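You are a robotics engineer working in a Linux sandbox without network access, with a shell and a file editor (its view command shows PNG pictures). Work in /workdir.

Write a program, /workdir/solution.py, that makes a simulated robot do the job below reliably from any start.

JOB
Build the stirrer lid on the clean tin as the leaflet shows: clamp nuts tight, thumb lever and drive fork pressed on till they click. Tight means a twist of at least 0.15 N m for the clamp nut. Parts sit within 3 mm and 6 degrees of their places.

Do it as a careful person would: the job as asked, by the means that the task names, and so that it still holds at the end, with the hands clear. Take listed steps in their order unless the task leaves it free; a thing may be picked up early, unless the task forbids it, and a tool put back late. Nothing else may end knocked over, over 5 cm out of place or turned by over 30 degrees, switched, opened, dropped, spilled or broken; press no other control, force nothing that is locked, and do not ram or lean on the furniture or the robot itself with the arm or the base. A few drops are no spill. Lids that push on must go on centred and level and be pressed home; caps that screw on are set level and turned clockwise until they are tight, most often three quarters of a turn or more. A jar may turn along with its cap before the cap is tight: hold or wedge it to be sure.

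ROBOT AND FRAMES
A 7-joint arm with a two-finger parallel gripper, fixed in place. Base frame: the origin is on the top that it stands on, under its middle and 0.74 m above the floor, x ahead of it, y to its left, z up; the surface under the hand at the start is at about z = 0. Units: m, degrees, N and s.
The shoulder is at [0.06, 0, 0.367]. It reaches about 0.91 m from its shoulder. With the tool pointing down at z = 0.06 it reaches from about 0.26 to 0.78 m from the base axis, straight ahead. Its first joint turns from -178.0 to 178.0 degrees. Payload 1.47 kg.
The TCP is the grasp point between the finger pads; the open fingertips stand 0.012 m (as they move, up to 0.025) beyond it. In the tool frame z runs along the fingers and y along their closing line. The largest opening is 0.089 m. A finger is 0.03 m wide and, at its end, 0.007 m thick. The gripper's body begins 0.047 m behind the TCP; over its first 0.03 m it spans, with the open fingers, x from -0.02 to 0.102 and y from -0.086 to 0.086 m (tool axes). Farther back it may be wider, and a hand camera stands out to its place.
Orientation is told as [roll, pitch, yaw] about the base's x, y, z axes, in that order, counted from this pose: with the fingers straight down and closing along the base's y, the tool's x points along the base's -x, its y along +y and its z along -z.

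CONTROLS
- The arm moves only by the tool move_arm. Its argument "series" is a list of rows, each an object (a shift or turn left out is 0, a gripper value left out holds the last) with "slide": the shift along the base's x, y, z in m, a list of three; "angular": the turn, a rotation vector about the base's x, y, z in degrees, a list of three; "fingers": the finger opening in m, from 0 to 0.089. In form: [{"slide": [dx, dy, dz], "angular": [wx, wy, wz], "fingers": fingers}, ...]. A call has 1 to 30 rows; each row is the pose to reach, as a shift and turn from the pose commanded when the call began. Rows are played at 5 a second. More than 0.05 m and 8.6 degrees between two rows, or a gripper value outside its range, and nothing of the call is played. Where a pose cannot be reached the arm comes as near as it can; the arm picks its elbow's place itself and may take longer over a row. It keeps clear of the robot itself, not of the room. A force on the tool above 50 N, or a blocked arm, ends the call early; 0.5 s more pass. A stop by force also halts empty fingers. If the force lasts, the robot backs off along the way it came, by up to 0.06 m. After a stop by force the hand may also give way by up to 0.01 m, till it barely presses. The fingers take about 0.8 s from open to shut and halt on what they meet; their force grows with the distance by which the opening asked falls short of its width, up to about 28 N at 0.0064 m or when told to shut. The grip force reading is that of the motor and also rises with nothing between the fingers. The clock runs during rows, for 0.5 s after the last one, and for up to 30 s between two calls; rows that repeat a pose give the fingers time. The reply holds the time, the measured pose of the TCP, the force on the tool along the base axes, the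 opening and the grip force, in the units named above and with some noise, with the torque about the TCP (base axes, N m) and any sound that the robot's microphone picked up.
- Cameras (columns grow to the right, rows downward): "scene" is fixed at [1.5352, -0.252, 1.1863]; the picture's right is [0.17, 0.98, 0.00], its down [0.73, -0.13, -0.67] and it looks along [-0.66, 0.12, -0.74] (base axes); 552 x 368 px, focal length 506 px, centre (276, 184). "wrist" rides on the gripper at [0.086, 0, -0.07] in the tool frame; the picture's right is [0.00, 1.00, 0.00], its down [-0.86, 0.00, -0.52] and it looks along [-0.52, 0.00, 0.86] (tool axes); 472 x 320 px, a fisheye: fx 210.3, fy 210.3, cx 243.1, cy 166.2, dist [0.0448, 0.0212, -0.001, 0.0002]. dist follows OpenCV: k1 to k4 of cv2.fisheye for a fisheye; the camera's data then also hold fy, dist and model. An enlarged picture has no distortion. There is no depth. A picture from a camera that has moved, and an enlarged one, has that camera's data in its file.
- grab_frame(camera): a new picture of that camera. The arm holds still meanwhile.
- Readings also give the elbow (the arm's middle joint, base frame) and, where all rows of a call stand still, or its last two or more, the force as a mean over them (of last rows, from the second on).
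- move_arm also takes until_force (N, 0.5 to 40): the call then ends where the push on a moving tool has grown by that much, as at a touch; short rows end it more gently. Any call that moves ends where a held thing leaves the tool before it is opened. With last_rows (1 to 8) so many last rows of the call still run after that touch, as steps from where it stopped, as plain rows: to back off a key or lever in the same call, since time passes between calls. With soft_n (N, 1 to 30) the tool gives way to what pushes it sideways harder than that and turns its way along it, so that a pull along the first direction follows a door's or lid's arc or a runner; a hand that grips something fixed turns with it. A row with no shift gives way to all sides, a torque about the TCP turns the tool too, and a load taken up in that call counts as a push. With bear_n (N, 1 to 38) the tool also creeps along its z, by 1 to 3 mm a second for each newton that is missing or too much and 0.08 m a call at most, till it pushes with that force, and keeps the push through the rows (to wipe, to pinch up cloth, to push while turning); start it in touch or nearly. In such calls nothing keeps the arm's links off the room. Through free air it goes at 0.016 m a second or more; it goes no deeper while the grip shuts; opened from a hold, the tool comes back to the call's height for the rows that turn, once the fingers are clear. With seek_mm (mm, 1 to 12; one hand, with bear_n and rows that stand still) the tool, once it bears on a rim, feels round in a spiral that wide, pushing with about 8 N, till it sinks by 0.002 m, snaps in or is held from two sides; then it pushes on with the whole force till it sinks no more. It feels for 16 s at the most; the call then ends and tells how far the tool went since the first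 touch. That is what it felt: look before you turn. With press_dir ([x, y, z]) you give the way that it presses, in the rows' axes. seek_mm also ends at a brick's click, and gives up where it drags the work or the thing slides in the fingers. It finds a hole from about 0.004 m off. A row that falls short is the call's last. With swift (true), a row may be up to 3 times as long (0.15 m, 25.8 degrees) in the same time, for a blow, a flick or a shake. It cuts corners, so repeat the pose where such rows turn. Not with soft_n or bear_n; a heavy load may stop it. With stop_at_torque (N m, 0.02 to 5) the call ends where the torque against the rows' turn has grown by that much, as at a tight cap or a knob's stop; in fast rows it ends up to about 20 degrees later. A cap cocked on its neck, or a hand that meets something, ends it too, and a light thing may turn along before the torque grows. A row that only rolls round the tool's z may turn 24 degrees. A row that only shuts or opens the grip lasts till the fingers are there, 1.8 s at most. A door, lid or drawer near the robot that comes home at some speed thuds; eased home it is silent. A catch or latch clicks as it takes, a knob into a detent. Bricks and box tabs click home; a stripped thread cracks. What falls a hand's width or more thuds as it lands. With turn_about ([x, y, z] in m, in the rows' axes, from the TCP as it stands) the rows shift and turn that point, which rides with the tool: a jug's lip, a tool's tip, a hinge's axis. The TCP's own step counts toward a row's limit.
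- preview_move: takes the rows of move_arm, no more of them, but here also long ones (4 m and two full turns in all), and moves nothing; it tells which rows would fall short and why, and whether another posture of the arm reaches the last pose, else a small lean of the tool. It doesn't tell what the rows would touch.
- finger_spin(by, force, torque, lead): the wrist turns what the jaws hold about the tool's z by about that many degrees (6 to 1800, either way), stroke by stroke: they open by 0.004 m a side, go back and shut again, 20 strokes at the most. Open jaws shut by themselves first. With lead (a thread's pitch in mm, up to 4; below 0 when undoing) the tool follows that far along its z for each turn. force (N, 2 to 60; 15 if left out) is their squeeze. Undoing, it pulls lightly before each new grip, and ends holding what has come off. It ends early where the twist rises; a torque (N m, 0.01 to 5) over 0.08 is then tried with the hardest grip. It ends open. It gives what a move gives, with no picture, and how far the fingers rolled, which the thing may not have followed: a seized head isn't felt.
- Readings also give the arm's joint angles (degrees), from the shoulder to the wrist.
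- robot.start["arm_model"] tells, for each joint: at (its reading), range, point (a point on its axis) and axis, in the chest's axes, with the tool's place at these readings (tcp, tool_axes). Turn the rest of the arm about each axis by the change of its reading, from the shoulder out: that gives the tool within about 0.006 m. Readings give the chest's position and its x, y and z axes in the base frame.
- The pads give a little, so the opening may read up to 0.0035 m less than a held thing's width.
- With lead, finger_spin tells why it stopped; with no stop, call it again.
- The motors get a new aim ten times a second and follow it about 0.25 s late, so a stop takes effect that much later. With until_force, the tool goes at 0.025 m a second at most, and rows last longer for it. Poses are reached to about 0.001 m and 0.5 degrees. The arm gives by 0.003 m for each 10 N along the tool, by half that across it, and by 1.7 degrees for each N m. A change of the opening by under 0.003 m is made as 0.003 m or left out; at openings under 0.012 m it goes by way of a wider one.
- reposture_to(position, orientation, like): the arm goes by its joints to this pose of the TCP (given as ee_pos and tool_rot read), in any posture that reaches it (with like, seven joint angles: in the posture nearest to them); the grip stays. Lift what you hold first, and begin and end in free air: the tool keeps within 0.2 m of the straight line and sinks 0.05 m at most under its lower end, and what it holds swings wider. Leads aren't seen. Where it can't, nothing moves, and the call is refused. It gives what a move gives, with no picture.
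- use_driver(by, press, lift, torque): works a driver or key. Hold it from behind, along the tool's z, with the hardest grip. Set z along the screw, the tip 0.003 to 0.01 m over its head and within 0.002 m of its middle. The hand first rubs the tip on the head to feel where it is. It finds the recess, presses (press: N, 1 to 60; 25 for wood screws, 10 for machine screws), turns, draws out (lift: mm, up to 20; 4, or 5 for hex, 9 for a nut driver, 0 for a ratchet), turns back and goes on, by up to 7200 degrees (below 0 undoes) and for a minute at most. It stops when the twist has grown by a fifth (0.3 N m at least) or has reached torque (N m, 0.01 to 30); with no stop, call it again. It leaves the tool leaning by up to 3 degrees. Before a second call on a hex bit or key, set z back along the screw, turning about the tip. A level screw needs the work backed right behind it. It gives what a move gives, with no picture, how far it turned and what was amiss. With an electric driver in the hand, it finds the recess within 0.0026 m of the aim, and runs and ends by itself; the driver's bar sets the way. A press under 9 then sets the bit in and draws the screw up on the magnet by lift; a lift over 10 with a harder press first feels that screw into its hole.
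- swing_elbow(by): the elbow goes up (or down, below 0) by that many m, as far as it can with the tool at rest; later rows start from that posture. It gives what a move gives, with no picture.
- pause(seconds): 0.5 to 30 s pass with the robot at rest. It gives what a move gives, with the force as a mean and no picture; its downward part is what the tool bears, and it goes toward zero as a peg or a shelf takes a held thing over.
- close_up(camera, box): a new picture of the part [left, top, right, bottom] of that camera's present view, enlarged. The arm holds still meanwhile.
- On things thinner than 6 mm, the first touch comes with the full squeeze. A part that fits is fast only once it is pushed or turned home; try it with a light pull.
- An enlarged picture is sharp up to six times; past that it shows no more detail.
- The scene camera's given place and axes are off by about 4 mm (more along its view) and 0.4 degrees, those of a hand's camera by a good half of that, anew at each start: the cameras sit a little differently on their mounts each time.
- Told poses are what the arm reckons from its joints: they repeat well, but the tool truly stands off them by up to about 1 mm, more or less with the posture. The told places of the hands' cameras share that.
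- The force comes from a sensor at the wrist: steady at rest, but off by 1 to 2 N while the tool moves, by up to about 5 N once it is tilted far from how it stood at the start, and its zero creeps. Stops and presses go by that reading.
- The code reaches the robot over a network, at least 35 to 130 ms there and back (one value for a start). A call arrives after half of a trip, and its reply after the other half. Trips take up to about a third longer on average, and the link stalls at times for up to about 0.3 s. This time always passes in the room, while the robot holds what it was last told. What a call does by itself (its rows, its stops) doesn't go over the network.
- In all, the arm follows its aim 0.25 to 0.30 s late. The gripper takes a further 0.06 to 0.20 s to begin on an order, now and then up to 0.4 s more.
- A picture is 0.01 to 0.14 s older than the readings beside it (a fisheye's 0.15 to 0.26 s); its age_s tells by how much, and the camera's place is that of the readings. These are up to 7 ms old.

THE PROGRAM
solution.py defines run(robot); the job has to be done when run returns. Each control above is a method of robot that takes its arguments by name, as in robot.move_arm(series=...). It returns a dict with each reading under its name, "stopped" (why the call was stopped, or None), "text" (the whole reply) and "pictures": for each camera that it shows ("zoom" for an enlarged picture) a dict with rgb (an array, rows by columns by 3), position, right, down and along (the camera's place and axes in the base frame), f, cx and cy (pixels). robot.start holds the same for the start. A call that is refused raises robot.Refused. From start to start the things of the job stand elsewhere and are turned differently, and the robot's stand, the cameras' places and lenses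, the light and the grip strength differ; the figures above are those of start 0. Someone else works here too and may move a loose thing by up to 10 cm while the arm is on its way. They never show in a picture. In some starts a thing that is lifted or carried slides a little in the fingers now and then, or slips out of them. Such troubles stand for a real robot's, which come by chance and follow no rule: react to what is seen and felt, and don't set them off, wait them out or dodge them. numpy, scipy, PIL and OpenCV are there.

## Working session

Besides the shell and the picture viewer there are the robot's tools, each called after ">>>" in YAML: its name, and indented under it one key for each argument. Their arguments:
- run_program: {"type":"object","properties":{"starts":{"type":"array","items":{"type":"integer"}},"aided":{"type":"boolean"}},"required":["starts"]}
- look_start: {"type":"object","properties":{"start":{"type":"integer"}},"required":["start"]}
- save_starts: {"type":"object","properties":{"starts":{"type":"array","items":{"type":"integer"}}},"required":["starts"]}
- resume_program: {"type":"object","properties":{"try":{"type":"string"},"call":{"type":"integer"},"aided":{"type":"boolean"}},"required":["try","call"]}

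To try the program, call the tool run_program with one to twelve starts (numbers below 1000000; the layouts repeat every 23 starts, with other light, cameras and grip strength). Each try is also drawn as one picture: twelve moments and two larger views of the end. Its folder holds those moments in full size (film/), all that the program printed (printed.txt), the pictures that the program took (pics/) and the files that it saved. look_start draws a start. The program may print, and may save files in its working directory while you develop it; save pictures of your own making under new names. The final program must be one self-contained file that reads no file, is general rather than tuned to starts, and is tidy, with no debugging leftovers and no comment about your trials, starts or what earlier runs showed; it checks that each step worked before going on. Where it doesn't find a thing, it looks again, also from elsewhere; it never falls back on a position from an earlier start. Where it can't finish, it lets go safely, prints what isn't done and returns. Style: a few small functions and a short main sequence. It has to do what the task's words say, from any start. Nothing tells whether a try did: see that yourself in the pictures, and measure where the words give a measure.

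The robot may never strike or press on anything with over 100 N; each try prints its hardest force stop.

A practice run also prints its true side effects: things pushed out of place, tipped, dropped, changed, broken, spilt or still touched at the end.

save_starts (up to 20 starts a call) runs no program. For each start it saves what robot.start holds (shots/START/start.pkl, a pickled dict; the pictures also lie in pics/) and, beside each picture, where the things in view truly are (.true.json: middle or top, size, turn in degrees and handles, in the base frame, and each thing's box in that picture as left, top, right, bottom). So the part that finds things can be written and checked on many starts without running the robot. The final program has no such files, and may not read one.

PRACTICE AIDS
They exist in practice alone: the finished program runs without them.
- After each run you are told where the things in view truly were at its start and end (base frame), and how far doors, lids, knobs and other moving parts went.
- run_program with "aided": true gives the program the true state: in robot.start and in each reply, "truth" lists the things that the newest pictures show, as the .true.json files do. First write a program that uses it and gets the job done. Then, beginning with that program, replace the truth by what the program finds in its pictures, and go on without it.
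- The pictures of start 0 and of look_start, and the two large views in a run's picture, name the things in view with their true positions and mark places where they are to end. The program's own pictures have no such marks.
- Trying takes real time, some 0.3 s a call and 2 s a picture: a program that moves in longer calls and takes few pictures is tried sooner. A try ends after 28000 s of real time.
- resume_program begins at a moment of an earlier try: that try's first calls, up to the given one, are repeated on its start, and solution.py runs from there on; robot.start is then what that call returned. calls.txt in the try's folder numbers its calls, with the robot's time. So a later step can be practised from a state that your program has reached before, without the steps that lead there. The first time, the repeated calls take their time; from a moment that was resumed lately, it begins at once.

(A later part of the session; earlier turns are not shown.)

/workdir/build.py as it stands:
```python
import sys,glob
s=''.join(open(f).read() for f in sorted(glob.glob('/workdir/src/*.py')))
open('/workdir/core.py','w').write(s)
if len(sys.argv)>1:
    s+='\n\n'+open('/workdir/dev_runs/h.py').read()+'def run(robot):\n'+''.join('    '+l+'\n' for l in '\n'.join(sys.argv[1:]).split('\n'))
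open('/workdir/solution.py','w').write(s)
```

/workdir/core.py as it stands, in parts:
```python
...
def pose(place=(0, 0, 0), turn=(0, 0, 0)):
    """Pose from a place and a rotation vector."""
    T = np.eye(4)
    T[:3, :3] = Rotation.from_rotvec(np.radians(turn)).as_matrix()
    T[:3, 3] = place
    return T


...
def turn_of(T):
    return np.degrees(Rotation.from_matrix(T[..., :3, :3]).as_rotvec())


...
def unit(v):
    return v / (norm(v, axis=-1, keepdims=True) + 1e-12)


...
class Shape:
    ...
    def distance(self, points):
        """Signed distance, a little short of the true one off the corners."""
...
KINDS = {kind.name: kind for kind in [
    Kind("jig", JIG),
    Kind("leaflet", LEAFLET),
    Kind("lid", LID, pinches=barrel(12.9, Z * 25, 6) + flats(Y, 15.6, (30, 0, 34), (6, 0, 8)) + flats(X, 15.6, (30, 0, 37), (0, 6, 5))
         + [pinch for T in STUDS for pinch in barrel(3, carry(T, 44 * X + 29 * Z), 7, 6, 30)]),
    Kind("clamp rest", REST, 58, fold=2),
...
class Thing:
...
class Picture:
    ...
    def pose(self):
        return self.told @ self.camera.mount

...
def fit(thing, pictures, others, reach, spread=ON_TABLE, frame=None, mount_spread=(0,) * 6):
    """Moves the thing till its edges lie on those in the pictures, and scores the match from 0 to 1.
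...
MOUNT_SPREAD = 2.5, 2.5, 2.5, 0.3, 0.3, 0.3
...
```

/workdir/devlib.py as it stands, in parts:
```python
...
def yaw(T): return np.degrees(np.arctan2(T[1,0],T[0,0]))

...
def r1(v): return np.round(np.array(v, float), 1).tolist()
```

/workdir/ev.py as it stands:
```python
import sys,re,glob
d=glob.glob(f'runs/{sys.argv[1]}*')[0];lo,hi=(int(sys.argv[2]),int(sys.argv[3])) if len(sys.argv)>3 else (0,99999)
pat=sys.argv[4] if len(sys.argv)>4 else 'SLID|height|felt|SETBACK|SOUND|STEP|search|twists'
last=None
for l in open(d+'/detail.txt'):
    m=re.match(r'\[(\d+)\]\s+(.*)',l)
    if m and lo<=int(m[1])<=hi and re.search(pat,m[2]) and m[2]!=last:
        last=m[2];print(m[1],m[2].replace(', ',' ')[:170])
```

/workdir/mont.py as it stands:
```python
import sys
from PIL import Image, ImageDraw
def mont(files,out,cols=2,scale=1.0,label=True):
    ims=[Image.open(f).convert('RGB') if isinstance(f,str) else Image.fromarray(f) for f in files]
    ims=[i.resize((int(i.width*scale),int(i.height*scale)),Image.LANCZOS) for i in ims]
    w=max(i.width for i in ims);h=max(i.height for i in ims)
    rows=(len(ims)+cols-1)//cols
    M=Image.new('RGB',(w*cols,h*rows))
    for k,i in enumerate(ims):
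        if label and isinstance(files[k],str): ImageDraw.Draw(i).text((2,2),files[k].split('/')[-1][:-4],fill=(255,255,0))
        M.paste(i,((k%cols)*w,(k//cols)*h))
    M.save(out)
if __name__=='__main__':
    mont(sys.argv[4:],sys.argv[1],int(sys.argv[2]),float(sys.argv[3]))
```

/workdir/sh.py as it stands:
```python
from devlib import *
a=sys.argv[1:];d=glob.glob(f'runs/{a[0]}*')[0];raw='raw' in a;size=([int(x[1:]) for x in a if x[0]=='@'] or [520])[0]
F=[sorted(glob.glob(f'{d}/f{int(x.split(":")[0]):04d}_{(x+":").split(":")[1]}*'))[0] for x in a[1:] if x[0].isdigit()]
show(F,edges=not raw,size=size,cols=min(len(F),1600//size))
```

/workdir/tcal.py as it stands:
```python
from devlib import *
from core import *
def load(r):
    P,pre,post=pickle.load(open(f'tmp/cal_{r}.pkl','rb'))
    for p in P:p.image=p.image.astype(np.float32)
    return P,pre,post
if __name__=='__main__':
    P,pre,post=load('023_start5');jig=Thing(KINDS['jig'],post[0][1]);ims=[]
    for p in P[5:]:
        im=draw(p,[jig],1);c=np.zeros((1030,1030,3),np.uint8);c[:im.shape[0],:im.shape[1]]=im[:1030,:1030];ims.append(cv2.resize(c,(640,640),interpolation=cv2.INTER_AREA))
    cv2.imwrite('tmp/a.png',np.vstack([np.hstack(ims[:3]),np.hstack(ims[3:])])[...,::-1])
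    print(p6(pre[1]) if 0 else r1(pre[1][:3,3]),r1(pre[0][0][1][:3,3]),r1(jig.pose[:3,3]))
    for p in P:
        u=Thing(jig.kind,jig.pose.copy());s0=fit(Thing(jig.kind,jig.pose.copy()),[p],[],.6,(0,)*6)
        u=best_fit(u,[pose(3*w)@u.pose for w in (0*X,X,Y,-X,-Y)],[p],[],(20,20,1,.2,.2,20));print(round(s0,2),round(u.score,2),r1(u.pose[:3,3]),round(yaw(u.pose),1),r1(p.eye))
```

```bash
cd /workdir && cat devlib.py | head -60; cat > tcal2.py <<'E'
from tcal import *
import time
for r in sys.argv[1:]:
    P,pre,post=load('023_start'+r);cam=P[0].camera
    things=[Thing(KINDS[n],T) for n,T in pre[0]]
    print('start',r,'pre mount',r1(pre[1][:3,3]),r1(turn_of(pre[1])),'jig',r1(things[0].pose[:3,3]))
    for off in [(0,0,0),(3,0,0),(-3,0,0),(0,3,0),(0,-3,0),(0,0,3),(0,0,-3)]:
        t=time.time();cam.mount=pose(off);jig=Thing(KINDS['jig'],things[0].pose.copy());ss=[]
        for reach in (6,3,1.5):
            ss.append(round(fit(jig,P[5:],things[1:],reach,(20,20,1,.2,.2,20),mount_spread=MOUNT_SPREAD),2))
        print(off,ss,r1(cam.mount[:3,3]),np.round(turn_of(cam.mount),2),r1(jig.pose[:3,3]),round(yaw(jig.pose),1),round(time.time()-t,1),flush=True)
E
python3 build.py; ./py tcal2.py 5 6
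```

```text
import pickle,json,glob,time,sys
import numpy as np
from mont import mont
def rgb(logim,g=.8): return (255*np.clip((np.exp(np.nan_to_num(logim.astype(np.float32)))-12)/255,0,1)**g).astype(np.uint8)
NAMES={'stirrer paddle':'paddle','stirrer lid':'lid','shaft seal':'seal','rim clamp':'clamp','pouring slide':'slide','lever spring':'spring','clamp nut':'nut','thumb lever':'lever','drive fork':'fork','clamp rest':'rest','leaflet':'leaflet'}
def truth(s):
    L=[]
    for f in sorted(glob.glob(f'/workdir/shots/{s}/pics/*.true.json')):
        for t in json.load(open(f))['things']:
            if not any(t['centre']==u['centre'] for u in L): L.append(t)
    return [(NAMES.get(t['name'],t['name']),np.array(t['centre'])*1000,t['yaw']) for t in L]
import cv2
def load_over(s):
    import core
    mount=core.Camera()
    return [core.Picture(a[0].astype(np.float32),a[1],mount,*a[3:]) for a in pickle.load(open(f'/workdir/runs/008_start{s}/over.pkl','rb'))]
def draw(p,things,k=1,g=.8,col=(0,255,0)):
    import core
    im=cv2.resize(rgb(logs(p),g),None,fx=k,fy=k,interpolation=cv2.INTER_CUBIC)
    for t in things:
        P,_=core.seen_edges(t,p,things)
        for u in (p.project(core.carry(t.pose,P))+.5)*k-.5: cv2.circle(im,tuple(np.round(u*16).astype(int)),10,col,-1,cv2.LINE_AA,4)
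    return im
def yaw(T): return np.degrees(np.arctan2(T[1,0],T[0,0]))

def logs(p):
    m,a,b=np.moveaxis(p.image,-1,0);G=m-(a-b)/3
    return np.dstack([G+a,G,G-b])
def load_fit(path):
    import core
    im,told,mount,white,focal,centre,tool,opening,name,T0,T1,oth=pickle.load(open(path,'rb'))
    p=core.Picture(np.zeros((4,4,3),np.float32),told,core.Camera(mount,white),focal,centre,tool,opening);p.image=im.astype(np.float32)
    return p,core.Thing(core.KINDS[name],T1),T0,[core.Thing(core.KINDS[n],T) for n,T in oth]
def show(paths,out='/workdir/tmp/a.png',size=520,cols=3,edges=True,g=.65):
    import core
    ims=[]
    for f in paths:
        p,t,T0,oth=load_fit(f);k=size/max(p.image.shape[:2])
        im=cv2.resize(rgb(logs(p),g),None,fx=k,fy=k,interpolation=cv2.INTER_AREA if k<1 else cv2.INTER_CUBIC)
        if edges:
            P,_=core.seen_edges(t,p,oth)
            for u in (p.project(core.carry(t.pose,P))+.5)*k-.5: cv2.circle(im,tuple(np.round(u*16).astype(int)),10,(0,255,0),-1,cv2.LINE_AA,4)
        c=np.zeros((size,size,3),np.uint8);c[:im.shape[0],:im.shape[1]]=im[:size,:size];cv2.putText(c,f.split('/')[-1][:-4],(4,14),0,.5,(255,255,0));ims.append(c)
    while len(ims)%cols:ims.append(ims[0]*0)
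    cv2.imwrite(out,np.vstack([np.hstack(ims[i:i+cols]) for i in range(0,len(ims),cols)])[...,::-1])

def offline(path,joints=None):
    import core
    d=pickle.load(open(path,'rb'))
    class R: start=d['start']
    b=core.Bench(R);b.things+=[core.Thing(core.KINDS[n],T,s,l) for n,T,s,l in d['things']];b.table=d['table']
    if joints is not None:
        b.arm.joints=joints;b.arm.pose=b.arm.aim=b.model.forward(joints[None])[0][0]
    return b
def r1(v): return np.round(np.array(v, float), 1).tolist()
start 5 pre mount [-0.6, 0.1, -0.0] [-0.0, -0.0, 0.1] jig [564.8, -72.9, 0.2]
(0, 0, 0) [np.float64(0.47), np.float64(0.51), np.float64(0.56)] [-0.3, 0.4, -2.2] [ 0.08 -0.52 -0.19] [567.5, -69.9, 2.4] 135.2 0.6
(3, 0, 0) [np.float64(0.31), np.float64(0.33), np.float64(0.34)] [0.7, 0.3, -1.7] [-0.02 -0.23 -0.06] [565.8, -72.1, 1.6] 135.1 0.7
(-3, 0, 0) [np.float64(0.61), np.float64(0.73), np.float64(0.73)] [-3.1, -1.0, -1.7] [-0.13 -0.08  0.05] [567.6, -70.0, 1.8] 135.1 0.7
(0, 3, 0) [np.float64(0.37), np.float64(0.49), np.float64(0.5)] [1.8, 2.2, -0.1] [ 0.44 -0.89 -0.01] [567.6, -70.0, 0.8] 134.9 0.7
(0, -3, 0) [np.float64(0.45), np.float64(0.52), np.float64(0.56)] [-0.0, -0.1, -2.4] [-0.03 -0.56 -0.23] [567.6, -69.9, 2.4] 135.2 0.6
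(0, 0, 3) [np.float64(0.47), np.float64(0.5), np.float64(0.58)] [-1.0, 0.2, -1.8] [ 0.06 -0.41 -0.09] [567.6, -69.9, 2.0] 135.1 0.7
(0, 0, -3) [np.float64(0.46), np.float64(0.5), np.float64(0.53)] [0.8, 0.4, -2.1] [ 0.08 -0.68 -0.28] [567.6, -69.9, 2.2] 135.2 0.7
start 6 pre mount [0.2, 0.0, -1.9] [0.2, 0.0, -0.0] jig [494.3, 2.2, 0.9]
(0, 0, 0) [np.float64(0.65), np.float64(0.67), np.float64(0.67)] [3.2, 0.7, -2.0] [ 0.29 -0.16  0.24] [494.8, 0.0, 1.0] 134.9 0.6
(3, 0, 0) [np.float64(0.66), np.float64(0.67), np.float64(0.67)] [3.2, 0.7, -2.0] [ 0.29 -0.16  0.25] [494.8, 0.0, 1.0] 134.9 0.6
(-3, 0, 0) [np.float64(0.32), np.float64(0.48), np.float64(0.59)] [1.8, 0.8, -2.3] [0.3  0.06 0.3 ] [494.9, 0.0, 1.2] 134.9 0.7
(0, 3, 0) [np.float64(0.42), np.float64(0.65), np.float64(0.66)] [3.0, 0.6, -1.7] [ 0.28 -0.09  0.03] [494.9, 0.0, 0.8] 135.1 0.6
(0, -3, 0) [np.float64(0.63), np.float64(0.67), np.float64(0.67)] [3.2, 0.8, -2.1] [ 0.3  -0.16  0.27] [494.8, 0.0, 1.1] 134.8 0.6
(0, 0, 3) [np.float64(0.64), np.float64(0.66), np.float64(0.67)] [3.1, 0.7, -2.0] [ 0.29 -0.15  0.2 ] [494.8, 0.0, 0.9] 134.9 0.6
(0, 0, -3) [np.float64(0.66), np.float64(0.67), np.float64(0.67)] [3.2, 0.8, -2.1] [ 0.3  -0.16  0.26] [494.8, 0.0, 1.0] 134.8 0.6
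```

```bash
cd /workdir && cat > tcal2.py <<'E'
from tcal import *
import time
for r in sys.argv[1:]:
    P,pre,post=load('023_start'+r);cam=P[0].camera
    things=[Thing(KINDS[n],T) for n,T in pre[0]]
    print('start',r,'pre mount',r1(pre[1][:3,3]),r1(turn_of(pre[1])),'jig',r1(things[0].pose[:3,3]),'old',r1(post[0][1][:3,3]))
    res=[];t=time.time()
    for off in itertools.product((-3.5,0,3.5),(-3.5,0,3.5),(0,)):
        cam.mount=pose(off);jig=Thing(KINDS['jig'],things[0].pose.copy());ss=[]
        for reach in (6,3):
            s=fit(jig,P,things[1:],reach,(20,20,1,.2,.2,20),mount_spread=MOUNT_SPREAD)
        res.append((s,cam.mount,jig))
    res.sort(key=lambda a:-a[0]);print([round(float(a[0]),2) for a in res])
    for s,m,jig in res[:2]:
        cam.mount=m;s=fit(jig,P,things[1:],1.5,(20,20,1,.2,.2,20),mount_spread=MOUNT_SPREAD)
        print(round(s,3),r1(cam.mount[:3,3]),np.round(turn_of(cam.mount),2),r1(jig.pose[:3,3]),round(yaw(jig.pose),1),np.round(jig.pose[2,:2]*57,2),round(time.time()-t,1),flush=True)
E
./py tcal2.py 0 2 3 > tmp/a.txt & cd /workdir; ./py tcal2.py 4 5 6 > tmp/b.txt; wait; cat tmp/a.txt tmp/b.txt; python3 - <<'E'
import json,glob
for s in (0,2,3,4,5,6):
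    for f in sorted(glob.glob(f'/workdir/shots/{s}/pics/*scene.true.json')):
        print(s,[(t['name'],t['centre'],t.get('size')) for t in json.load(open(f))['things'] if 'tin' in t['name'] or 'jig' in t['name']])
E
```

```text
start 0 pre mount [-0.9, -1.4, -2.2] [0.2, 0.1, 0.1] jig [529.9, -106.3, 0.1] old [530.4, -106.9, 1.3]
[0.67, 0.67, 0.67, 0.67, 0.67, 0.67, 0.41, 0.33, 0.31]
0.672 [1.0, 0.3, -1.6] [ 0.43 -0.09  0.07] [530.4, -107.0, 1.4] 134.9 [-0.07  0.03] 6.6
0.672 [1.0, 0.3, -1.6] [ 0.43 -0.09  0.07] [530.4, -107.0, 1.4] 134.9 [-0.07  0.03] 6.8
start 2 pre mount [-1.1, -0.5, 1.7] [0.0, -0.1, 0.1] jig [529.8, -37.6, 0.8] old [531.1, -35.9, 0.8]
[0.67, 0.67, 0.67, 0.67, 0.65, 0.54, 0.37, 0.32, 0.26]
0.672 [-0.9, -1.8, 0.6] [ 0.05 -0.27  0.01] [531.1, -35.9, 1.0] 135.0 [-0.16 -0.02] 6.6
0.672 [-0.9, -1.8, 0.6] [ 0.05 -0.27  0.01] [531.1, -35.9, 1.0] 135.0 [-0.17 -0.02] 6.9
start 3 pre mount [1.3, 1.9, -1.2] [0.1, -0.1, -0.2] jig [529.5, -107.8, -1.1] old [529.7, -106.0, 0.3]
[0.63, 0.63, 0.63, 0.63, 0.63, 0.63, 0.63, 0.49, 0.38]
0.629 [-1.3, 0.7, -2.3] [-0.06 -0.04 -0.42] [529.7, -106.0, 0.4] 135.0 [0.01 0.03] 7.0
0.628 [-1.3, 0.7, -2.3] [-0.06 -0.04 -0.42] [529.7, -106.0, 0.4] 135.0 [0.01 0.03] 7.3
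start 4 pre mount [-0.0, 1.0, 1.3] [-0.0, -0.1, -0.0] jig [565.9, -140.6, 0.7] old [566.0, -141.4, 1.2]
[0.69, 0.69, 0.69, 0.69, 0.69, 0.69, 0.69, 0.4, 0.32]
0.689 [-0.3, 2.4, 0.8] [ 0.13 -0.08  0.07] [566.0, -141.4, 1.2] 135.0 [-0.12  0.09] 6.5
0.69 [-0.4, 2.4, 0.8] [ 0.13 -0.08  0.08] [566.0, -141.4, 1.2] 135.0 [-0.13  0.09] 6.7
start 5 pre mount [-0.6, 0.1, -0.0] [-0.0, -0.0, 0.1] jig [564.8, -72.9, 0.2] old [566.6, -71.8, 0.9]
[0.69, 0.65, 0.64, 0.53, 0.46, 0.43, 0.37, 0.31, 0.3]
0.685 [-3.0, -1.0, -2.0] [-0.13 -0.11  0.15] [567.6, -70.0, 1.9] 135.0 [-0.21 -0.11] 6.2
0.681 [-3.0, -0.8, -2.1] [-0.1  -0.12  0.11] [567.5, -70.0, 2.0] 135.1 [-0.17 -0.09] 6.5
start 6 pre mount [0.2, 0.0, -1.9] [0.2, 0.0, -0.0] jig [494.3, 2.2, 0.9] old [494.9, 0.1, 1.1]
[0.65, 0.65, 0.65, 0.65, 0.62, 0.62, 0.47, 0.38, 0.32]
0.651 [2.8, 1.3, -2.0] [ 0.4  -0.07  0.21] [494.9, 0.0, 1.1] 134.9 [-0.03  0.06] 6.9
0.651 [2.8, 1.3, -2.0] [ 0.4  -0.07  0.21] [494.9, 0.0, 1.1] 134.9 [-0.03  0.06] 7.2
0 []
2 []
3 []
4 []
5 []
6 []
```

```bash
cd /workdir && ls runs | tr '\n' ' '; echo; grep -H -E "SETBACK|SLID|thud" runs/0{1,2}*/detail.txt | sed 's/runs\///; s/\/detail.txt//' | cut -c1-150 | tail -120
```

```text
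002_start0 003_start2 004_start2 005_start1 005_start6 006_start1 006_start6 007_start10 008_start0 008_start1 008_start10 008_start11 008_start2 008_start3 008_start4 008_start5 008_start6 008_start7 008_start8 008_start9 009_start10 010_start10 011_start10 012_start10 013_start10 014_start10 015_start10 016_start10 017_start10 018_start10 019_start10 020_start10 021_start10 022_start0 022_start1 022_start2 023_start0 023_start2 023_start3 023_start4 023_start5 023_start6 
021_start10:[605] SLID [0.4, -0.2, 1.4, 0.0, -2.6, 0.1] 0.66
022_start0:[240] SETBACK the arm stopped: stopped in row 3: the held thing left the tool; the commanded pose is now the measured one
022_start0:[258] SETBACK the arm stopped: stopped in row 1: the force on the tool passed its limit at 50 N (the readings are from after the stop); the
022_start0:[386] SETBACK the arm finds no way
022_start0:[411] SETBACK the arm stopped: the force on the tool passed its limit at 76 N (the readings are from after the stop); the commanded pose is
022_start0:[419] SLID [0.4, -0.3, -3.8, -0.1, -4.8, -0.4] 0.46
022_start0:[526] SETBACK the arm finds no way
022_start0:[549] SETBACK the arm finds no way
022_start0:[569] SETBACK the arm finds no way
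022_start0:[589] SETBACK the arm finds no way
022_start0:[609] SETBACK the arm finds no way
022_start0:[629] SETBACK the arm finds no way
022_start0:[797] SETBACK the arm finds no way
022_start0:[817] SETBACK the arm finds no way
022_start0:[837] SETBACK the arm finds no way
022_start0:[857] SETBACK the arm finds no way
022_start0:[877] SETBACK the arm finds no way
022_start0:[897] SETBACK the arm finds no way
022_start0:[1078] SETBACK the arm finds no way
022_start0:[1098] SETBACK the arm finds no way
022_start0:[1118] SETBACK the arm finds no way
022_start0:[1138] SETBACK the arm finds no way
022_start0:[1158] SETBACK the arm finds no way
022_start0:[1178] SETBACK the arm finds no way
022_start0:[1198] SETBACK the arm finds no way
022_start0:[1218] SETBACK the arm finds no way
022_start1:[247] SETBACK the clamp is not where it was
022_start1:[838] SETBACK the arm finds no way
022_start1:[838] SETBACK the arm finds no way
022_start1:[838] SETBACK the arm finds no way
022_start1:[838] SETBACK the arm finds no way
022_start1:[838] SETBACK the arm finds no way
022_start1:[838] SETBACK the arm finds no way
022_start1:[838] SETBACK the arm finds no way
022_start1:[838] SETBACK the arm finds no way
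022_start2:[235] SETBACK the arm stopped: stopped in row 3: the held thing left the tool; the commanded pose is now the measured one
022_start2:[258] SETBACK the arm stopped: stopped in row 2: the held thing left the tool; the commanded pose is now the measured one
022_start2:[284] SETBACK the arm stopped: stopped in row 3: the held thing left the tool; the commanded pose is now the measured one
022_start2:[291] SETBACK the seal is not seen in its place
022_start2:[378] SETBACK the arm finds no way
022_start2:[453] SETBACK the arm finds no way
022_start2:[528] SETBACK the arm finds no way
022_start2:[603] SETBACK the arm finds no way
023_start0:[461] SLID [-0.1, 0.7, -3.7, 0.0, 0.9, -0.1] 0.71
023_start0:[716] SLID [-1.3, -0.1, -3.1, -0.0, 13.0, 0.0] 0.72
023_start0:[726] SETBACK the nut has shifted
023_start0:[983] SLID [0.3, -0.4, 0.1, 0.2, 3.9, -0.3] 0.68
023_start2:[151] SLID [-0.1, 0.2, -1.7, -0.2, 1.0, 1.0] 0.67
023_start2:[1183] SLID [0.0, -0.1, 0.1, 0.0, 4.2, -0.0] 0.67
023_start2:[1188] SLID [0.0, -0.1, 0.4, 0.0, -4.9, -0.0] 0.69
023_start3:[474] SLID [0.6, 0.5, -2.0, 0.1, -0.3, 0.0] 0.67
023_start3:[562] SLID [0.3, 0.5, -3.6, -0.0, 2.1, -0.0] 0.72
023_start3:[582] SETBACK the nut slipped out of the hand
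023_start3:[736] SOUND {'stops so far': '2, the hardest at 50 N', 'heard': 'thud'}
023_start3:[737] SETBACK the nut slipped out of the hand
023_start3:[766] SLID [-0.3, 1.1, -2.7, 0.1, 2.8, -0.1] 0.73
023_start3:[891] SLID [0.6, -0.1, -2.1, 0.0, 0.5, 0.0] 0.71
023_start3:[1092] SLID [-0.6, -0.8, -4.1, -0.0, 4.3, 0.3] 0.68
023_start3:[1098] SLID [-0.4, -0.1, 3.6, -0.0, -4.6, 0.2] 0.7
023_start3:[1154] SLID [0.2, -0.9, -1.8, -0.0, 4.9, 0.0] 0.59
023_start3:[1159] SLID [0.0, 0.5, 0.3, 0.0, -5.5, -0.0] 0.59
023_start3:[1164] SLID [0.0, -0.2, -0.5, 0.0, 5.0, -0.0] 0.62
023_start4:[414] SLID [0.3, 0.6, -1.0, 0.0, 4.3, -0.0] 0.66
023_start4:[585] SLID [-0.5, -0.3, -3.0, 0.0, -0.1, 0.0] 0.75
023_start4:[994] SLID [0.0, -0.4, 0.2, 0.1, -3.2, -0.0] 0.69
023_start4:[1031] SLID [0.0, -0.5, 0.2, 0.0, -9.8, 0.0] 0.8
023_start4:[1133] SLID [-0.0, -0.2, -2.0, -0.0, -0.1, -0.1] 0.59
023_start5:[145] SLID [-0.0, 1.2, 0.0, 0.2, 1.2, 0.1] 0.64
023_start5:[193] SLID [-0.1, 0.4, -1.0, -0.0, -6.9, -0.0] 0.75
023_start5:[324] SLID [-0.1, 0.3, -8.4, 0.1, -7.4, -0.2] 0.63
023_start5:[329] SLID [0.0, 0.4, 3.9, -0.0, 0.5, 0.1] 0.64
023_start5:[334] SLID [0.2, -0.1, -8.5, 0.2, -9.5, -0.6] 0.64
023_start5:[363] SETBACK the clamp does not sit right
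023_start5:[383] SLID [0.2, 1.0, 3.1, 0.1, 11.1, -0.3] 0.65
023_start5:[388] SLID [0.0, 0.5, -2.8, -0.2, -8.6, 0.4] 0.64
023_start5:[393] SLID [0.3, -0.5, -8.5, -0.2, -10.2, 0.5] 0.69
023_start5:[521] SETBACK the nut has shifted
023_start5:[527] SETBACK the nut has shifted
023_start5:[659] SLID [-0.2, 0.8, -2.1, -0.1, 5.5, -0.0] 0.76
023_start5:[877] SETBACK the nut stands too high
023_start5:[913] SETBACK the nut is not where it was
023_start5:[944] SLID [0.0, 0.0, 3.6, -0.0, 0.7, -0.1] 0.41
023_start5:[955] SETBACK the nut has shifted
023_start5:[965] SETBACK the nut has shifted
023_start5:[975] SETBACK the nut has shifted
023_start5:[1054] SETBACK the nut does not sit right
023_start5:[1073] SLID [0.0, 1.0, -1.2, 0.1, 4.6, -0.0] 0.6
023_start5:[1140] SETBACK the nut stands too high
023_start5:[1191] SLID [0.0, 0.9, -1.8, 0.1, -0.2, -0.2] 0.74
023_start5:[1225] SETBACK the slide does not sit right
023_start5:[1245] SLID [-0.3, -0.1, -1.7, -0.0, 3.3, 0.1] 0.61
023_start5:[1250] SLID [0.0, 0.2, 3.9, 0.2, 0.4, -0.3] 0.56
023_start5:[1255] SLID [0.1, 0.3, -3.5, 0.1, -2.0, -0.2] 0.67
023_start5:[1273] SETBACK the slide stands too high
023_start5:[1277] SETBACK the slide has shifted
023_start5:[1297] SLID [0.0, 0.3, 0.1, 0.2, 5.8, -0.4] 0.61
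023_start5:[1302] SLID [-0.3, 0.8, 3.8, -0.0, 4.2, -0.2] 0.63
023_start5:[1307] SLID [-0.0, -0.3, -3.5, -0.2, -7.4, 0.4] 0.69
023_start5:[1313] SETBACK the slide does not go in
023_start5:[1319] SLID [0.0, 0.6, 0.2, -0.3, -5.2, 0.2] 0.67
023_start5:[1353] SLID [0.0, 0.7, -0.1, -0.1, -5.9, 0.0] 0.72
023_start5:[1431] SETBACK the spring does not sit right
023_start5:[1449] SLID [0.5, 1.2, -3.6, -0.0, -14.5, -0.0] 0.75
023_start5:[1454] SLID [-0.0, -0.1, 0.9, 0.0, -9.5, 0.0] 0.76
023_start5:[1459] SLID [-0.0, -0.3, 1.2, -0.1, 10.2, 0.0] 0.78
023_start5:[1497] SLID [0.2, 0.0, -13.0, -0.0, 7.3, -0.8] 0.68
023_start5:[1500] SLID [-0.0, 0.5, 4.6, 0.0, 0.0, -0.6] 0.58
023_start5:[1503] SLID [0.0, 0.2, 3.4, 0.0, -7.5, 0.1] 0.63
023_start5:[1507] SETBACK the lever does not go in
023_start5:[1515] SLID [-0.3, 1.0, 3.1, -0.0, 3.8, 2.5] 0.72
023_start5:[1545] SLID [0.0, -0.5, 1.0, -0.0, 9.2, -0.8] 0.65
023_start5:[1553] SLID [-0.0, 0.2, -0.8, -0.0, -6.5, -1.2] 0.55
023_start6:[710] SETBACK the nut is not where it was
023_start6:[834] SETBACK the arm finds no way
023_start6:[958] SETBACK the arm finds no way
023_start6:[1078] SETBACK the arm finds no way
023_start6:[1211] SETBACK the arm finds no way
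023_start6:[1336] SETBACK the arm finds no way
023_start6:[1456] SETBACK the arm finds no way
023_start6:[1580] SETBACK the arm finds no way
```

```bash
cd /workdir && python3 ev.py 023_start6 430 730 | cut -c1-190 | grep -v "^\[[0-9]*\]    slid" | grep -E "plan|STEP|SETB|search|SOUND|grip|fit nut" | head -90; cat runs/023_start6/printed.txt | head -30
```

```text
430 STEP 7 nut
545 STEP 8 nut
655 STEP 9 nut
710 SETBACK the nut is not where it was
722 search nut [(0.27 [521.3 170.3 10.9])]
survey 69 150
step 9 failed Setback('the nut is not in place') 1580
```

```bash
cd /workdir && python3 ev.py 023_start3 555 770 | cut -c1-190 | grep -E "plan|STEP|SETB|search|SOUND|grip|SLID|STOP" | head -60; sed -n '578,583p;733,738p' runs/023_start3/log.txt | cut -c1-330
```

```text
562 SLID [0.3 0.5 -3.6 -0.0 2.1 -0.0] 0.72
582 SETBACK the nut slipped out of the hand
594 search nut [(0.51 [560.4 60.9 13.0])]
697 STEP 9 nut
736 SOUND {'stops so far': '2 the hardest at 50 N' 'heard': 'thud'}
737 SETBACK the nut slipped out of the hand
749 search nut [(0.47 [528.4 92.0 10.1])]
766 SLID [-0.3 1.1 -2.7 0.1 2.8 -0.1] 0.73
578 move_arm {} rows=1 t=801.9 ee_pos=[560.5, 60.6, 39.8] tool_rot=[0.0, -0.2, -170.7] ft_force=[0.0, 0.4, 0.5] mean force=[0.19, 0.31, 0.34] ft_torque=[-0.07, 0.03, 0.0] width=21.8 gripper_force=27.7
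579 close_up {'camera': 'wrist'} rows=0 
580 close_up {'camera': 'wrist'} rows=0 
581 move_arm {} rows=7 t=803.6 ee_pos=[560.3, 60.6, 65.3] tool_rot=[0.0, -0.1, -170.7] ft_force=[0.2, 0.7, -0.2] ft_torque=[-0.1, 0.03, -0.01] width=0.0 gripper_force=22.9 STOP stopped in row 6: the held thing left the tool; the commanded pose is now the measured one
582 pause {'seconds': 1} rows=0 t=805.2 ee_pos=[560.3, 60.6, 65.3] tool_rot=[0.0, -0.1, -170.7] ft_force=[0.3, 0.6, 0.0] mean force=[0.34, 0.68, -0.13] ft_torque=[-0.09, 0.05, 0.0] width=0.0 gripper_force=23.0
583 reposture_to {} rows=0 t=806.7 ee_pos=[601.5, 60.7, 198.6] tool_rot=[-0.1, 0.0, 179.9] ft_force=[0.3, 0.5, -0.5] ft_torque=[-0.06, 0.07, 0.0] width=0.0 gripper_force=23.2
733 close_up {'camera': 'wrist'} rows=0 
734 move_arm {} rows=7 t=1026.0 ee_pos=[561.1, 78.7, 65.3] tool_rot=[0.2, -0.1, -168.9] ft_force=[0.4, 0.0, -0.7] mean force=[0.21, -0.04, -0.52] ft_torque=[-0.02, 0.07, -0.01] width=22.1 gripper_force=28.0
735 move_arm {} rows=3 t=1027.2 ee_pos=[561.0, 78.9, 70.3] tool_rot=[0.2, -0.1, -168.9] ft_force=[-0.1, 0.1, -0.8] mean force=[-0.08, 0.16, -0.52] ft_torque=[-0.02, -0.01, -0.01] width=22.1 gripper_force=27.9
736 reposture_to {} rows=0 t=1028.8 ee_pos=[560.7, 78.3, 199.7] tool_rot=[0.2, -0.1, -168.9] ft_force=[0.3, -0.4, -0.1] ft_torque=[0.05, 0.06, -0.01] width=0.0 gripper_force=22.6 STOP the held thing left the tool; the commanded pose is now the measured one
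737 pause {'seconds': 1} rows=0 t=1030.4 ee_pos=[560.8, 78.3, 199.7] tool_rot=[0.2, -0.1, -168.9] ft_force=[0.3, -0.3, -0.2] mean force=[0.21, -0.35, -0.15] ft_torque=[0.04, 0.06, -0.01] width=0.0 gripper_force=22.3
738 reposture_to {} rows=0 t=1031.5 ee_pos=[600.1, 93.1, 198.6] tool_rot=[0.1, -0.2, -160.1] ft_force=[0.2, -0.1, 0.1] ft_torque=[0.01, 0.03, -0.01] width=0.0 gripper_force=22.3
```

```bash
cd /workdir && awk -F'[][]' '$2>=655 && $2<=725' runs/023_start6/detail.txt | cut -c1-200; sed -n '676,700p' runs/023_start6/log.txt | grep -v close_up | cut -c1-260
```

```text
[655]   lid [1.2, -0.5, -0.0, -0.0, -0.0, -0.4] 0.64
[655] INSPECT nut [-0.1, -0.1, 1.1] [0.2, 0.3, 0.3] 0.63
[655] WATCH sea(1.0 z1.0 s8) cla(0.3 z0.9 y-0 s8) cla(1.0 z0.7 y-1 s8) cla(0.7 z0.4 y1 s8) cla(0.7 z0.5 y6 s8) nut(0.3 z1.2 s6) nut(0.3 z1.0 s6)
[655]   fit seal n2 s0.84 d[-0.2, 0.2, -0.2] r[0.2, -0.8, -0.1] at[494.4, 1.0, 166.0]
[655] DONE 8 nut 1147s [-0.1, -0.0, 1.1, 0.0, 0.0, -14.7]
[655] STEP 9 nut
[655]   plan nut [567.9, 176.7, 10.9] c8.0 w22 t-1/-1 to[586.8, 108.3, 10.9] at[8.5, -0.0, 22.8]
[655]   plan nut [351.0, 425.7, 10.8] c8.1 w22 t-1/-1 to[412.7, 384.6, 10.9] at[8.5, -0.0, 22.8]
[656]   grip 30.0 -> 28.5 0.1N f[0.2, 0.0, 1.3]
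[661]   fit nut n1 s0.62 d[0.1, -0.5, -0.1] r[0.0, -0.0, -0.4] at[567.9, 176.2, 10.8]
[662]   line  left[-0.4, 0.1, -0.4] f[0.2, -0.0, 1.1] w28.5  
[663]   fit nut n2 s0.66 d[0.0, 0.0, -0.1] r[0.0, -0.0, 0.3] at[568.0, 176.2, 10.7]
[665]   line 5 left[0.5, 0.0, 0.3] f[0.3, -0.0, 1.1] w28.5  
[666]   grip 0.0 -> 22.0 27.8N f[0.3, -0.1, 1.0]
[668]   fit nut n1 s0.63 d[0.2, 0.5, 0.1] r[0.0, 0.4, -0.1] at[568.5, 175.8, 10.8] hand
[675]    slid [0.0, -1.0, 0.4, -0.0, 2.5, 0.1] 0.65
[675]   fit nut n1 s0.67 d[0.5, -1.1, 0.0] r[-0.0, 0.2, 0.1] at[580.8, 121.3, 35.8] hand
[676]   line  left[0.0, 0.1, -0.6] f[0.3, -0.2, 0.6] w22.0  
[677]   line 3 left[0.2, -0.1, 3.0] f[0.4, 0.1, 1.5] w22.0 stopped in row 12: the force o 
[678]   grip 29.0 -> 28.8 0.0N f[0.3, 0.1, 1.2]
[679]   plan nut [580.0, 120.0, 10.9] c4.7 w22 t-38/52 to[560.0, 160.0, 0.0] at[-0.7, -0.0, 28.2]
[679]   plan nut [351.0, 425.7, 10.8] c8.6 w22 t-1/-1 to[410.3, 371.3, 10.9] at[8.5, -0.0, 22.8]
[680]   line  left[-0.7, 0.0, -0.5] f[0.0, 0.0, 1.2] w28.8  
[681]   grip 30.0 -> 28.8 0.0N f[0.1, 0.1, 1.1]
[686]   fit nut n1 s0.68 d[2.4, 0.2, 0.4] r[0.0, 0.0, -0.3] at[582.4, 120.2, 11.2]
[688]   fit nut n2 s0.70 d[0.1, 0.1, -0.2] r[0.0, -0.0, -0.8] at[582.5, 120.2, 11.1]
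[690]   line 5 left[-0.2, 0.3, -0.4] f[0.3, -0.0, 0.8] w28.8  
[691]   grip 0.0 -> 21.7 27.8N f[0.3, 0.0, 0.9]
[692]   fit nut n1 s0.66 d[1.0, 0.6, 0.0] r[0.0, 0.3, -0.0] at[583.4, 120.0, 10.9] hand
[693]   line  left[0.4, -0.4, 0.2] f[0.3, 0.2, 0.6] w21.7  
[694]   line  left[0.4, -0.4, -0.5] f[0.2, 0.1, 0.6] w21.7  
[699]    slid [0.7, -1.0, 1.1, -0.0, 0.9, 0.1] 0.72
[699]   fit nut n1 s0.70 d[0.4, -1.0, 0.1] r[0.0, 0.4, 0.1] at[560.0, 161.2, 38.4] hand
[701]   line 3 left[0.2, 0.3, 2.5] f[0.0, 0.3, 1.3] w21.7 stopped in row 12: the force o 
[702]   grip 29.0 -> 28.5 0.1N f[0.1, 0.2, 1.0]
[703]   line  left[-0.4, -0.6, -0.2] f[0.0, 0.5, 0.7] w28.5  
[703]   plan nut [560.0, 160.0, 13.5] c0.1 w22 t0/0 to[537.9, 7.1, 151.5] at[0.0, 0.0, 26.9]
[703]   plan nut [351.0, 425.7, 10.8] c8.1 w22 t-1/-1 to[412.7, 384.6, 10.9] at[8.5, -0.0, 22.8]
[705]   grip 30.0 -> 28.5 0.1N f[-0.1, 0.2, 0.6]
[710]   fit nut n1 s0.03 d[-3.0, 5.0, 0.0] r[-0.0, -0.0, 0.0] at[557.0, 165.0, 13.5]
[710] SETBACK the nut is not where it was
[712]   line  left[-0.6, -0.1, -0.1] f[0.0, -0.0, 0.8] w28.5  
[722]   search nut [(0.27, [521.3, 170.3, 10.9])]
676 move_arm {} rows=5 t=903.0 ee_pos=[576.0, 126.0, 38.2] tool_rot=[0.2, -1.5, 120.1] ft_force=[0.3, 0.0, 0.7] mean force=[0.27, -0.21, 0.65] ft_torque=[0.04, 0.05, -0.02] width=22.0 gripper_force=27.9
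677 move_arm {'until_force': 3} rows=14 t=906.0 ee_pos=[576.2, 125.8, 33.8] tool_rot=[0.2, -1.5, 120.1] ft_force=[0.4, 0.1, 1.5] ft_torque=[0.02, 0.03, -0.03] width=22.0 gripper_force=28.4 STOP stopped in row 12: the force on the tool changed by as much as was
678 move_arm {} rows=1 t=906.9 ee_pos=[576.1, 125.8, 33.7] tool_rot=[0.2, -1.5, 120.1] ft_force=[0.2, 0.1, 1.0] mean force=[0.29, 0.12, 1.23] ft_torque=[0.01, 0.03, -0.03] width=28.8 gripper_force=0.0
679 move_arm {} rows=6 t=908.7 ee_pos=[576.0, 125.8, 63.7] tool_rot=[0.2, -1.5, 120.1] ft_force=[0.5, 0.2, 1.1] mean force=[0.32, 0.23, 1.12] ft_torque=[0.01, 0.09, -0.04] width=28.8 gripper_force=0.0
680 move_arm {} rows=3 t=913.1 ee_pos=[575.5, 125.8, 76.6] tool_rot=[0.2, -1.5, 120.1] ft_force=[0.0, 0.1, 1.1] mean force=[0.04, 0.05, 1.22] ft_torque=[0.01, 0.01, -0.03] width=28.8 gripper_force=0.0
681 move_arm {} rows=1 t=913.9 ee_pos=[575.6, 125.8, 76.5] tool_rot=[0.2, -1.5, 120.1] ft_force=[0.1, 0.0, 1.0] mean force=[0.12, 0.1, 1.12] ft_torque=[0.03, 0.03, -0.03] width=28.8 gripper_force=0.0
682 reposture_to {} rows=0 t=915.1 ee_pos=[575.6, 125.0, 206.0] tool_rot=[0.1, -1.5, 120.1] ft_force=[0.2, 0.1, 0.9] ft_torque=[0.01, 0.06, -0.03] width=28.8 gripper_force=0.0
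683 reposture_to {} rows=0 t=917.1 ee_pos=[567.9, 116.2, 136.1] tool_rot=[20.1, -6.3, -153.8] ft_force=[-0.1, -0.1, 0.9] ft_torque=[0.1, -0.01, -0.02] width=28.8 gripper_force=0.1
684 reposture_to {} rows=0 t=919.0 ee_pos=[570.7, 135.7, 81.0] tool_rot=[-0.2, -38.1, -59.7] ft_force=[0.4, -0.2, 0.6] ft_torque=[0.15, 0.07, -0.06] width=28.8 gripper_force=0.0
685 move_arm {} rows=3 t=920.2 ee_pos=[570.8, 135.6, 77.9] tool_rot=[0.0, -38.0, -59.9] ft_force=[0.3, -0.1, 0.8] mean force=[0.24, -0.04, 0.81] ft_torque=[0.12, 0.08, -0.04] width=28.8 gripper_force=0.1
687 move_arm {} rows=4 t=921.7 ee_pos=[573.5, 135.6, 58.8] tool_rot=[-0.1, -38.1, -60.4] ft_force=[0.1, 0.2, 1.2] mean force=[0.48, 0.05, 0.95] ft_torque=[0.12, 0.07, -0.05] width=28.8 gripper_force=0.1
689 move_arm {} rows=4 t=923.2 ee_pos=[573.7, 135.9, 41.0] tool_rot=[0.0, -38.0, -61.0] ft_force=[0.6, -0.1, 1.0] mean force=[0.47, -0.04, 0.87] ft_torque=[0.14, 0.1, -0.08] width=28.8 gripper_force=0.0
690 move_arm {'until_force': 5} rows=6 t=925.0 ee_pos=[573.7, 136.2, 32.5] tool_rot=[0.0, -38.0, -61.0] ft_force=[0.3, 0.0, 0.8] mean force=[0.31, -0.03, 0.84] ft_torque=[0.1, 0.06, -0.07] width=28.8 gripper_force=0.1
691 move_arm {} rows=1 t=926.2 ee_pos=[573.7, 136.2, 32.6] tool_rot=[0.0, -38.0, -61.0] ft_force=[0.4, 0.1, 0.9] mean force=[0.33, 0.0, 0.88] ft_torque=[0.11, 0.04, -0.06] width=21.7 gripper_force=27.8
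693 move_arm {} rows=7 t=928.3 ee_pos=[574.3, 135.5, 58.1] tool_rot=[0.0, -38.0, -61.0] ft_force=[0.2, 0.3, 0.5] mean force=[0.3, 0.2, 0.63] ft_torque=[0.09, 0.06, -0.06] width=21.7 gripper_force=27.8
694 move_arm {} rows=3 t=929.5 ee_pos=[574.3, 135.5, 61.9] tool_rot=[0.0, -38.0, -61.0] ft_force=[0.2, 0.1, 0.6] mean force=[0.2, 0.09, 0.62] ft_torque=[0.11, 0.05, -0.05] width=21.7 gripper_force=27.8
695 reposture_to {} rows=0 t=930.9 ee_pos=[574.0, 135.0, 272.0] tool_rot=[-0.1, -37.9, -61.0] ft_force=[0.6, 0.2, 0.6] ft_torque=[0.09, 0.1, -0.09] width=21.7 gripper_force=28.2
696 reposture_to {} rows=0 t=933.1 ee_pos=[547.5, 349.2, 107.9] tool_rot=[8.6, 21.2, -118.4] ft_force=[0.3, -0.2, 0.7] ft_torque=[0.04, 0.09, -0.01] width=21.7 gripper_force=28.1
697 reposture_to {} rows=0 t=935.1 ee_pos=[540.0, 168.6, 63.0] tool_rot=[0.0, 51.6, 160.2] ft_force=[0.1, 0.4, 0.7] ft_torque=[0.09, 0.11, -0.09] width=21.7 gripper_force=27.7
698 move_arm {} rows=3 t=936.3 ee_pos=[540.0, 168.0, 57.4] tool_rot=[0.0, 51.5, 160.2] ft_force=[-0.1, 0.4, 0.6] mean force=[0.06, 0.4, 0.55] ft_torque=[0.08, 0.08, -0.08] width=21.7 gripper_force=27.8
700 move_arm {} rows=4 t=937.9 ee_pos=[539.9, 167.4, 37.7] tool_rot=[0.0, 51.5, 160.2] ft_force=[0.2, 0.2, 0.4] mean force=[0.21, 0.24, 0.33] ft_torque=[0.1, 0.07, -0.07] width=21.7 gripper_force=28.2
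```

```bash
cd /workdir && cat > tmp/hull.py <<'E'
import sys;sys.path.insert(0,'/workdir')
from core import *
from scipy.spatial import ConvexHull
for n in 'clamp nut slide lever fork paddle seal spring lid'.split():
    S=KINDS[n].shape;P=S.points
    c=np.random.default_rng(0).uniform(P.min(0),P.max(0),(200000,3));com=c[S.distance(c)<0].mean(0)
    V=P[ConvexHull(P).vertices]
    D=unit(np.random.default_rng(1).normal(size=(400,3)))   # down directions
    h=lambda D:((V-com)@D.T).max(0)
    for it in range(1500):
        E=unit(D+np.random.normal(size=D.shape)*(.05 if it<700 else .01));m=h(E)<h(D);D[m]=E[m]
    out={}
    for d,hh in zip(D,h(D)):
        k=(round(hh*2)/2,round(float(d[2]),1));out.setdefault(k,[]).append(d)
    print(n,'com',com.round(1))
    for k,v in sorted(out.items()):print('   h',k[0],'down',np.round(v[0],3),'p',len(v)/400,'tilt',round(np.degrees(np.arccos(-v[0][2])),1))
E
./py tmp/hull.py; ./py sh.py 023_start2 1183:lever raw @700 2>&1 | tail -1; ls runs/023_start2/*lever*
```

```text
clamp com [ 9.1 -0.   3.8]
   h 8.0 down [-0.     1.     0.001] p 0.45 tilt 90.0
   h 8.0 down [ 0. -0.  1.] p 0.185 tilt 180.0
   h 11.0 down [-0.428  0.001 -0.904] p 0.2325 tilt 25.3
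   h 12.5 down [1. 0. 0.] p 0.1075 tilt 90.0
   h 18.0 down [-1.    -0.001  0.   ] p 0.025 tilt 90.0
nut com [-0.  -0.  16.9]
   h 10.0 down [-0.     0.001  1.   ] p 0.15 tilt 180.0
   h 11.0 down [ 0.464  0.886 -0.   ] p 0.79 tilt 90.0
   h 17.0 down [-0.    -0.001 -1.   ] p 0.06 tilt 0.0
slide com [ 0.  -0.   6.9]
   h 7.0 down [-0.    -0.001 -1.   ] p 0.3875 tilt 0.0
   h 10.5 down [-0.     0.955  0.296] p 0.41 tilt 107.2
   h 15.0 down [ 0.805 -0.     0.593] p 0.1825 tilt 126.4
   h 17.0 down [-0.  0.  1.] p 0.02 tilt 180.0
lever com [33.1 -0.   5.8]
   h 5.5 down [-0.     0.001  1.   ] p 0.165 tilt 179.9
   h 6.0 down [ 0.     0.001 -1.   ] p 0.38 tilt 0.0
   h 6.0 down [-0.     0.001  1.   ] p 0.0925 tilt 180.0
   h 9.0 down [-0.  1.  0.] p 0.355 tilt 90.0
   h 39.0 down [1. 0. 0.] p 0.0075 tilt 90.0
fork com [ 0.  -0.  13.8]
   h 8.0 down [0.    0.973 0.233] p 0.705 tilt 103.5
   h 14.0 down [-0.001 -0.    -1.   ] p 0.19 tilt 0.0
   h 15.5 down [0.    0.002 1.   ] p 0.0675 tilt 179.9
   h 24.0 down [ 1.     0.001 -0.001] p 0.0375 tilt 90.0
paddle com [-0.2 -0.5 38.8]
   h 39.0 down [ 0. -0. -1.] p 0.2325 tilt 0.0
   h 39.0 down [-0.902 -0.352  0.249] p 0.1575 tilt 104.4
   h 39.0 down [ 0.687 -0.682  0.251] p 0.2225 tilt 104.5
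   h 39.5 down [0.885 0.394 0.249] p 0.1375 tilt 104.4
   h 39.5 down [0.598 0.762 0.25 ] p 0.225 tilt 104.5
   h 40.0 down [0.501 0.829 0.25 ] p 0.025 tilt 104.5
seal com [ 0. -0.  7.]
   h 7.0 down [ 0.  0. -1.] p 0.265 tilt 0.0
   h 7.0 down [ 0.001 -0.001  1.   ] p 0.19 tilt 179.9
   h 10.0 down [ 0.258  0.966 -0.   ] p 0.545 tilt 90.0
spring com [ 0.  -0.   8.5]
   h 6.0 down [ 0.436  0.9   -0.   ] p 0.7725 tilt 90.0
   h 8.5 down [-0.  0. -1.] p 0.1325 tilt 0.0
   h 8.5 down [0. 0. 1.] p 0.095 tilt 180.0
lid com [ 9.1 -0.  11.4]
   h 11.5 down [ 0. -0. -1.] p 0.605 tilt 0.0
   h 35.0 down [-0.279  0.001  0.96 ] p 0.395 tilt 163.8
IndexError: list index out of range
runs/023_start2/f1041_lever.pkl
runs/023_start2/f1044_lever.pkl
runs/023_start2/f1049_lever.pkl
runs/023_start2/f1059_lever.pkl
runs/023_start2/f1062_lever.pkl
runs/023_start2/f1065_lever.pkl
```

```bash
cd /workdir && ./py sh.py 023_start2 1041:lever 1044:lever 1059:lever raw @600; python3 - <<'E'
import json,glob
f=sorted(glob.glob('/workdir/shots/0/pics/*scene.true.json'))[0]
for t in json.load(open(f))['things']: print({k:v for k,v in t.items() if k!='box'})
E
```

```text
{'name': 'stirrer paddle', 'centre': [0.302, -0.105, 0.092], 'size': [0.098, 0.098, 0.183], 'yaw': 107.0, 'tilt': 0, 'foot_top_z': [0.0, 0.183]}
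{'name': 'stirrer lid', 'centre': [0.793, -0.236, 0.027], 'size': [0.197, 0.116, 0.053], 'yaw': -69.0, 'tilt': 0, 'foot_top_z': [0.0, 0.053]}
{'name': 'shaft seal', 'centre': [0.619, -0.265, 0.007], 'size': [0.02, 0.019, 0.014], 'yaw': 160.0, 'tilt': 0, 'foot_top_z': [0.0, 0.014]}
{'name': 'rim clamp', 'centre': [0.489, 0.22, 0.007], 'size': [0.031, 0.016, 0.024], 'yaw': -33.0, 'tilt': 26, 'foot_top_z': [-0.011, 0.024]}
{'name': 'rim clamp', 'centre': [0.447, -0.197, 0.007], 'size': [0.031, 0.016, 0.024], 'yaw': -43.0, 'tilt': 26, 'foot_top_z': [-0.011, 0.024]}
{'name': 'rim clamp', 'centre': [0.362, 0.185, 0.007], 'size': [0.031, 0.016, 0.024], 'yaw': -123.0, 'tilt': 26, 'foot_top_z': [-0.011, 0.024]}
{'name': 'rim clamp', 'centre': [0.248, 0.096, 0.007], 'size': [0.031, 0.016, 0.024], 'yaw': 96.0, 'tilt': 26, 'foot_top_z': [-0.011, 0.024]}
{'name': 'pouring slide', 'centre': [0.558, 0.087, 0.012], 'size': [0.042, 0.025, 0.024], 'yaw': 157.0, 'tilt': 0, 'foot_top_z': [0.0, 0.024]}
{'name': 'lever spring', 'centre': [0.457, 0.092, 0.009], 'size': [0.014, 0.014, 0.018], 'yaw': 18.0, 'tilt': 0, 'foot_top_z': [0.0, 0.018]}
{'name': 'clamp nut', 'centre': [0.662, -0.025, 0.011], 'size': [0.022, 0.022, 0.028], 'yaw': -159.0, 'tilt': 90, 'foot_top_z': [0.0, 0.022]}
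{'name': 'clamp nut', 'centre': [0.306, 0.122, 0.011], 'size': [0.022, 0.022, 0.028], 'yaw': -26.0, 'tilt': 90, 'foot_top_z': [0.0, 0.022]}
{'name': 'clamp nut', 'centre': [0.335, 0.079, 0.011], 'size': [0.022, 0.022, 0.028], 'yaw': 85.0, 'tilt': 90, 'foot_top_z': [0.0, 0.022]}
{'name': 'clamp nut', 'centre': [0.306, 0.295, 0.011], 'size': [0.022, 0.022, 0.028], 'yaw': 63.0, 'tilt': 90, 'foot_top_z': [0.0, 0.022]}
{'name': 'thumb lever', 'centre': [0.667, -0.333, 0.006], 'size': [0.082, 0.018, 0.012], 'yaw': -140.0, 'tilt': 0, 'foot_top_z': [0.0, 0.012]}
{'name': 'drive fork', 'centre': [0.708, -0.438, 0.008], 'size': [0.048, 0.017, 0.03], 'yaw': -127.0, 'tilt': 100, 'foot_top_z': [-0.003, 0.019]}
{'name': 'clamp rest', 'centre': [0.424, 0.184, 0.006], 'size': [0.2, 0.027, 0.012], 'yaw': 135.0, 'tilt': 0, 'foot_top_z': [0.0, 0.012]}
```

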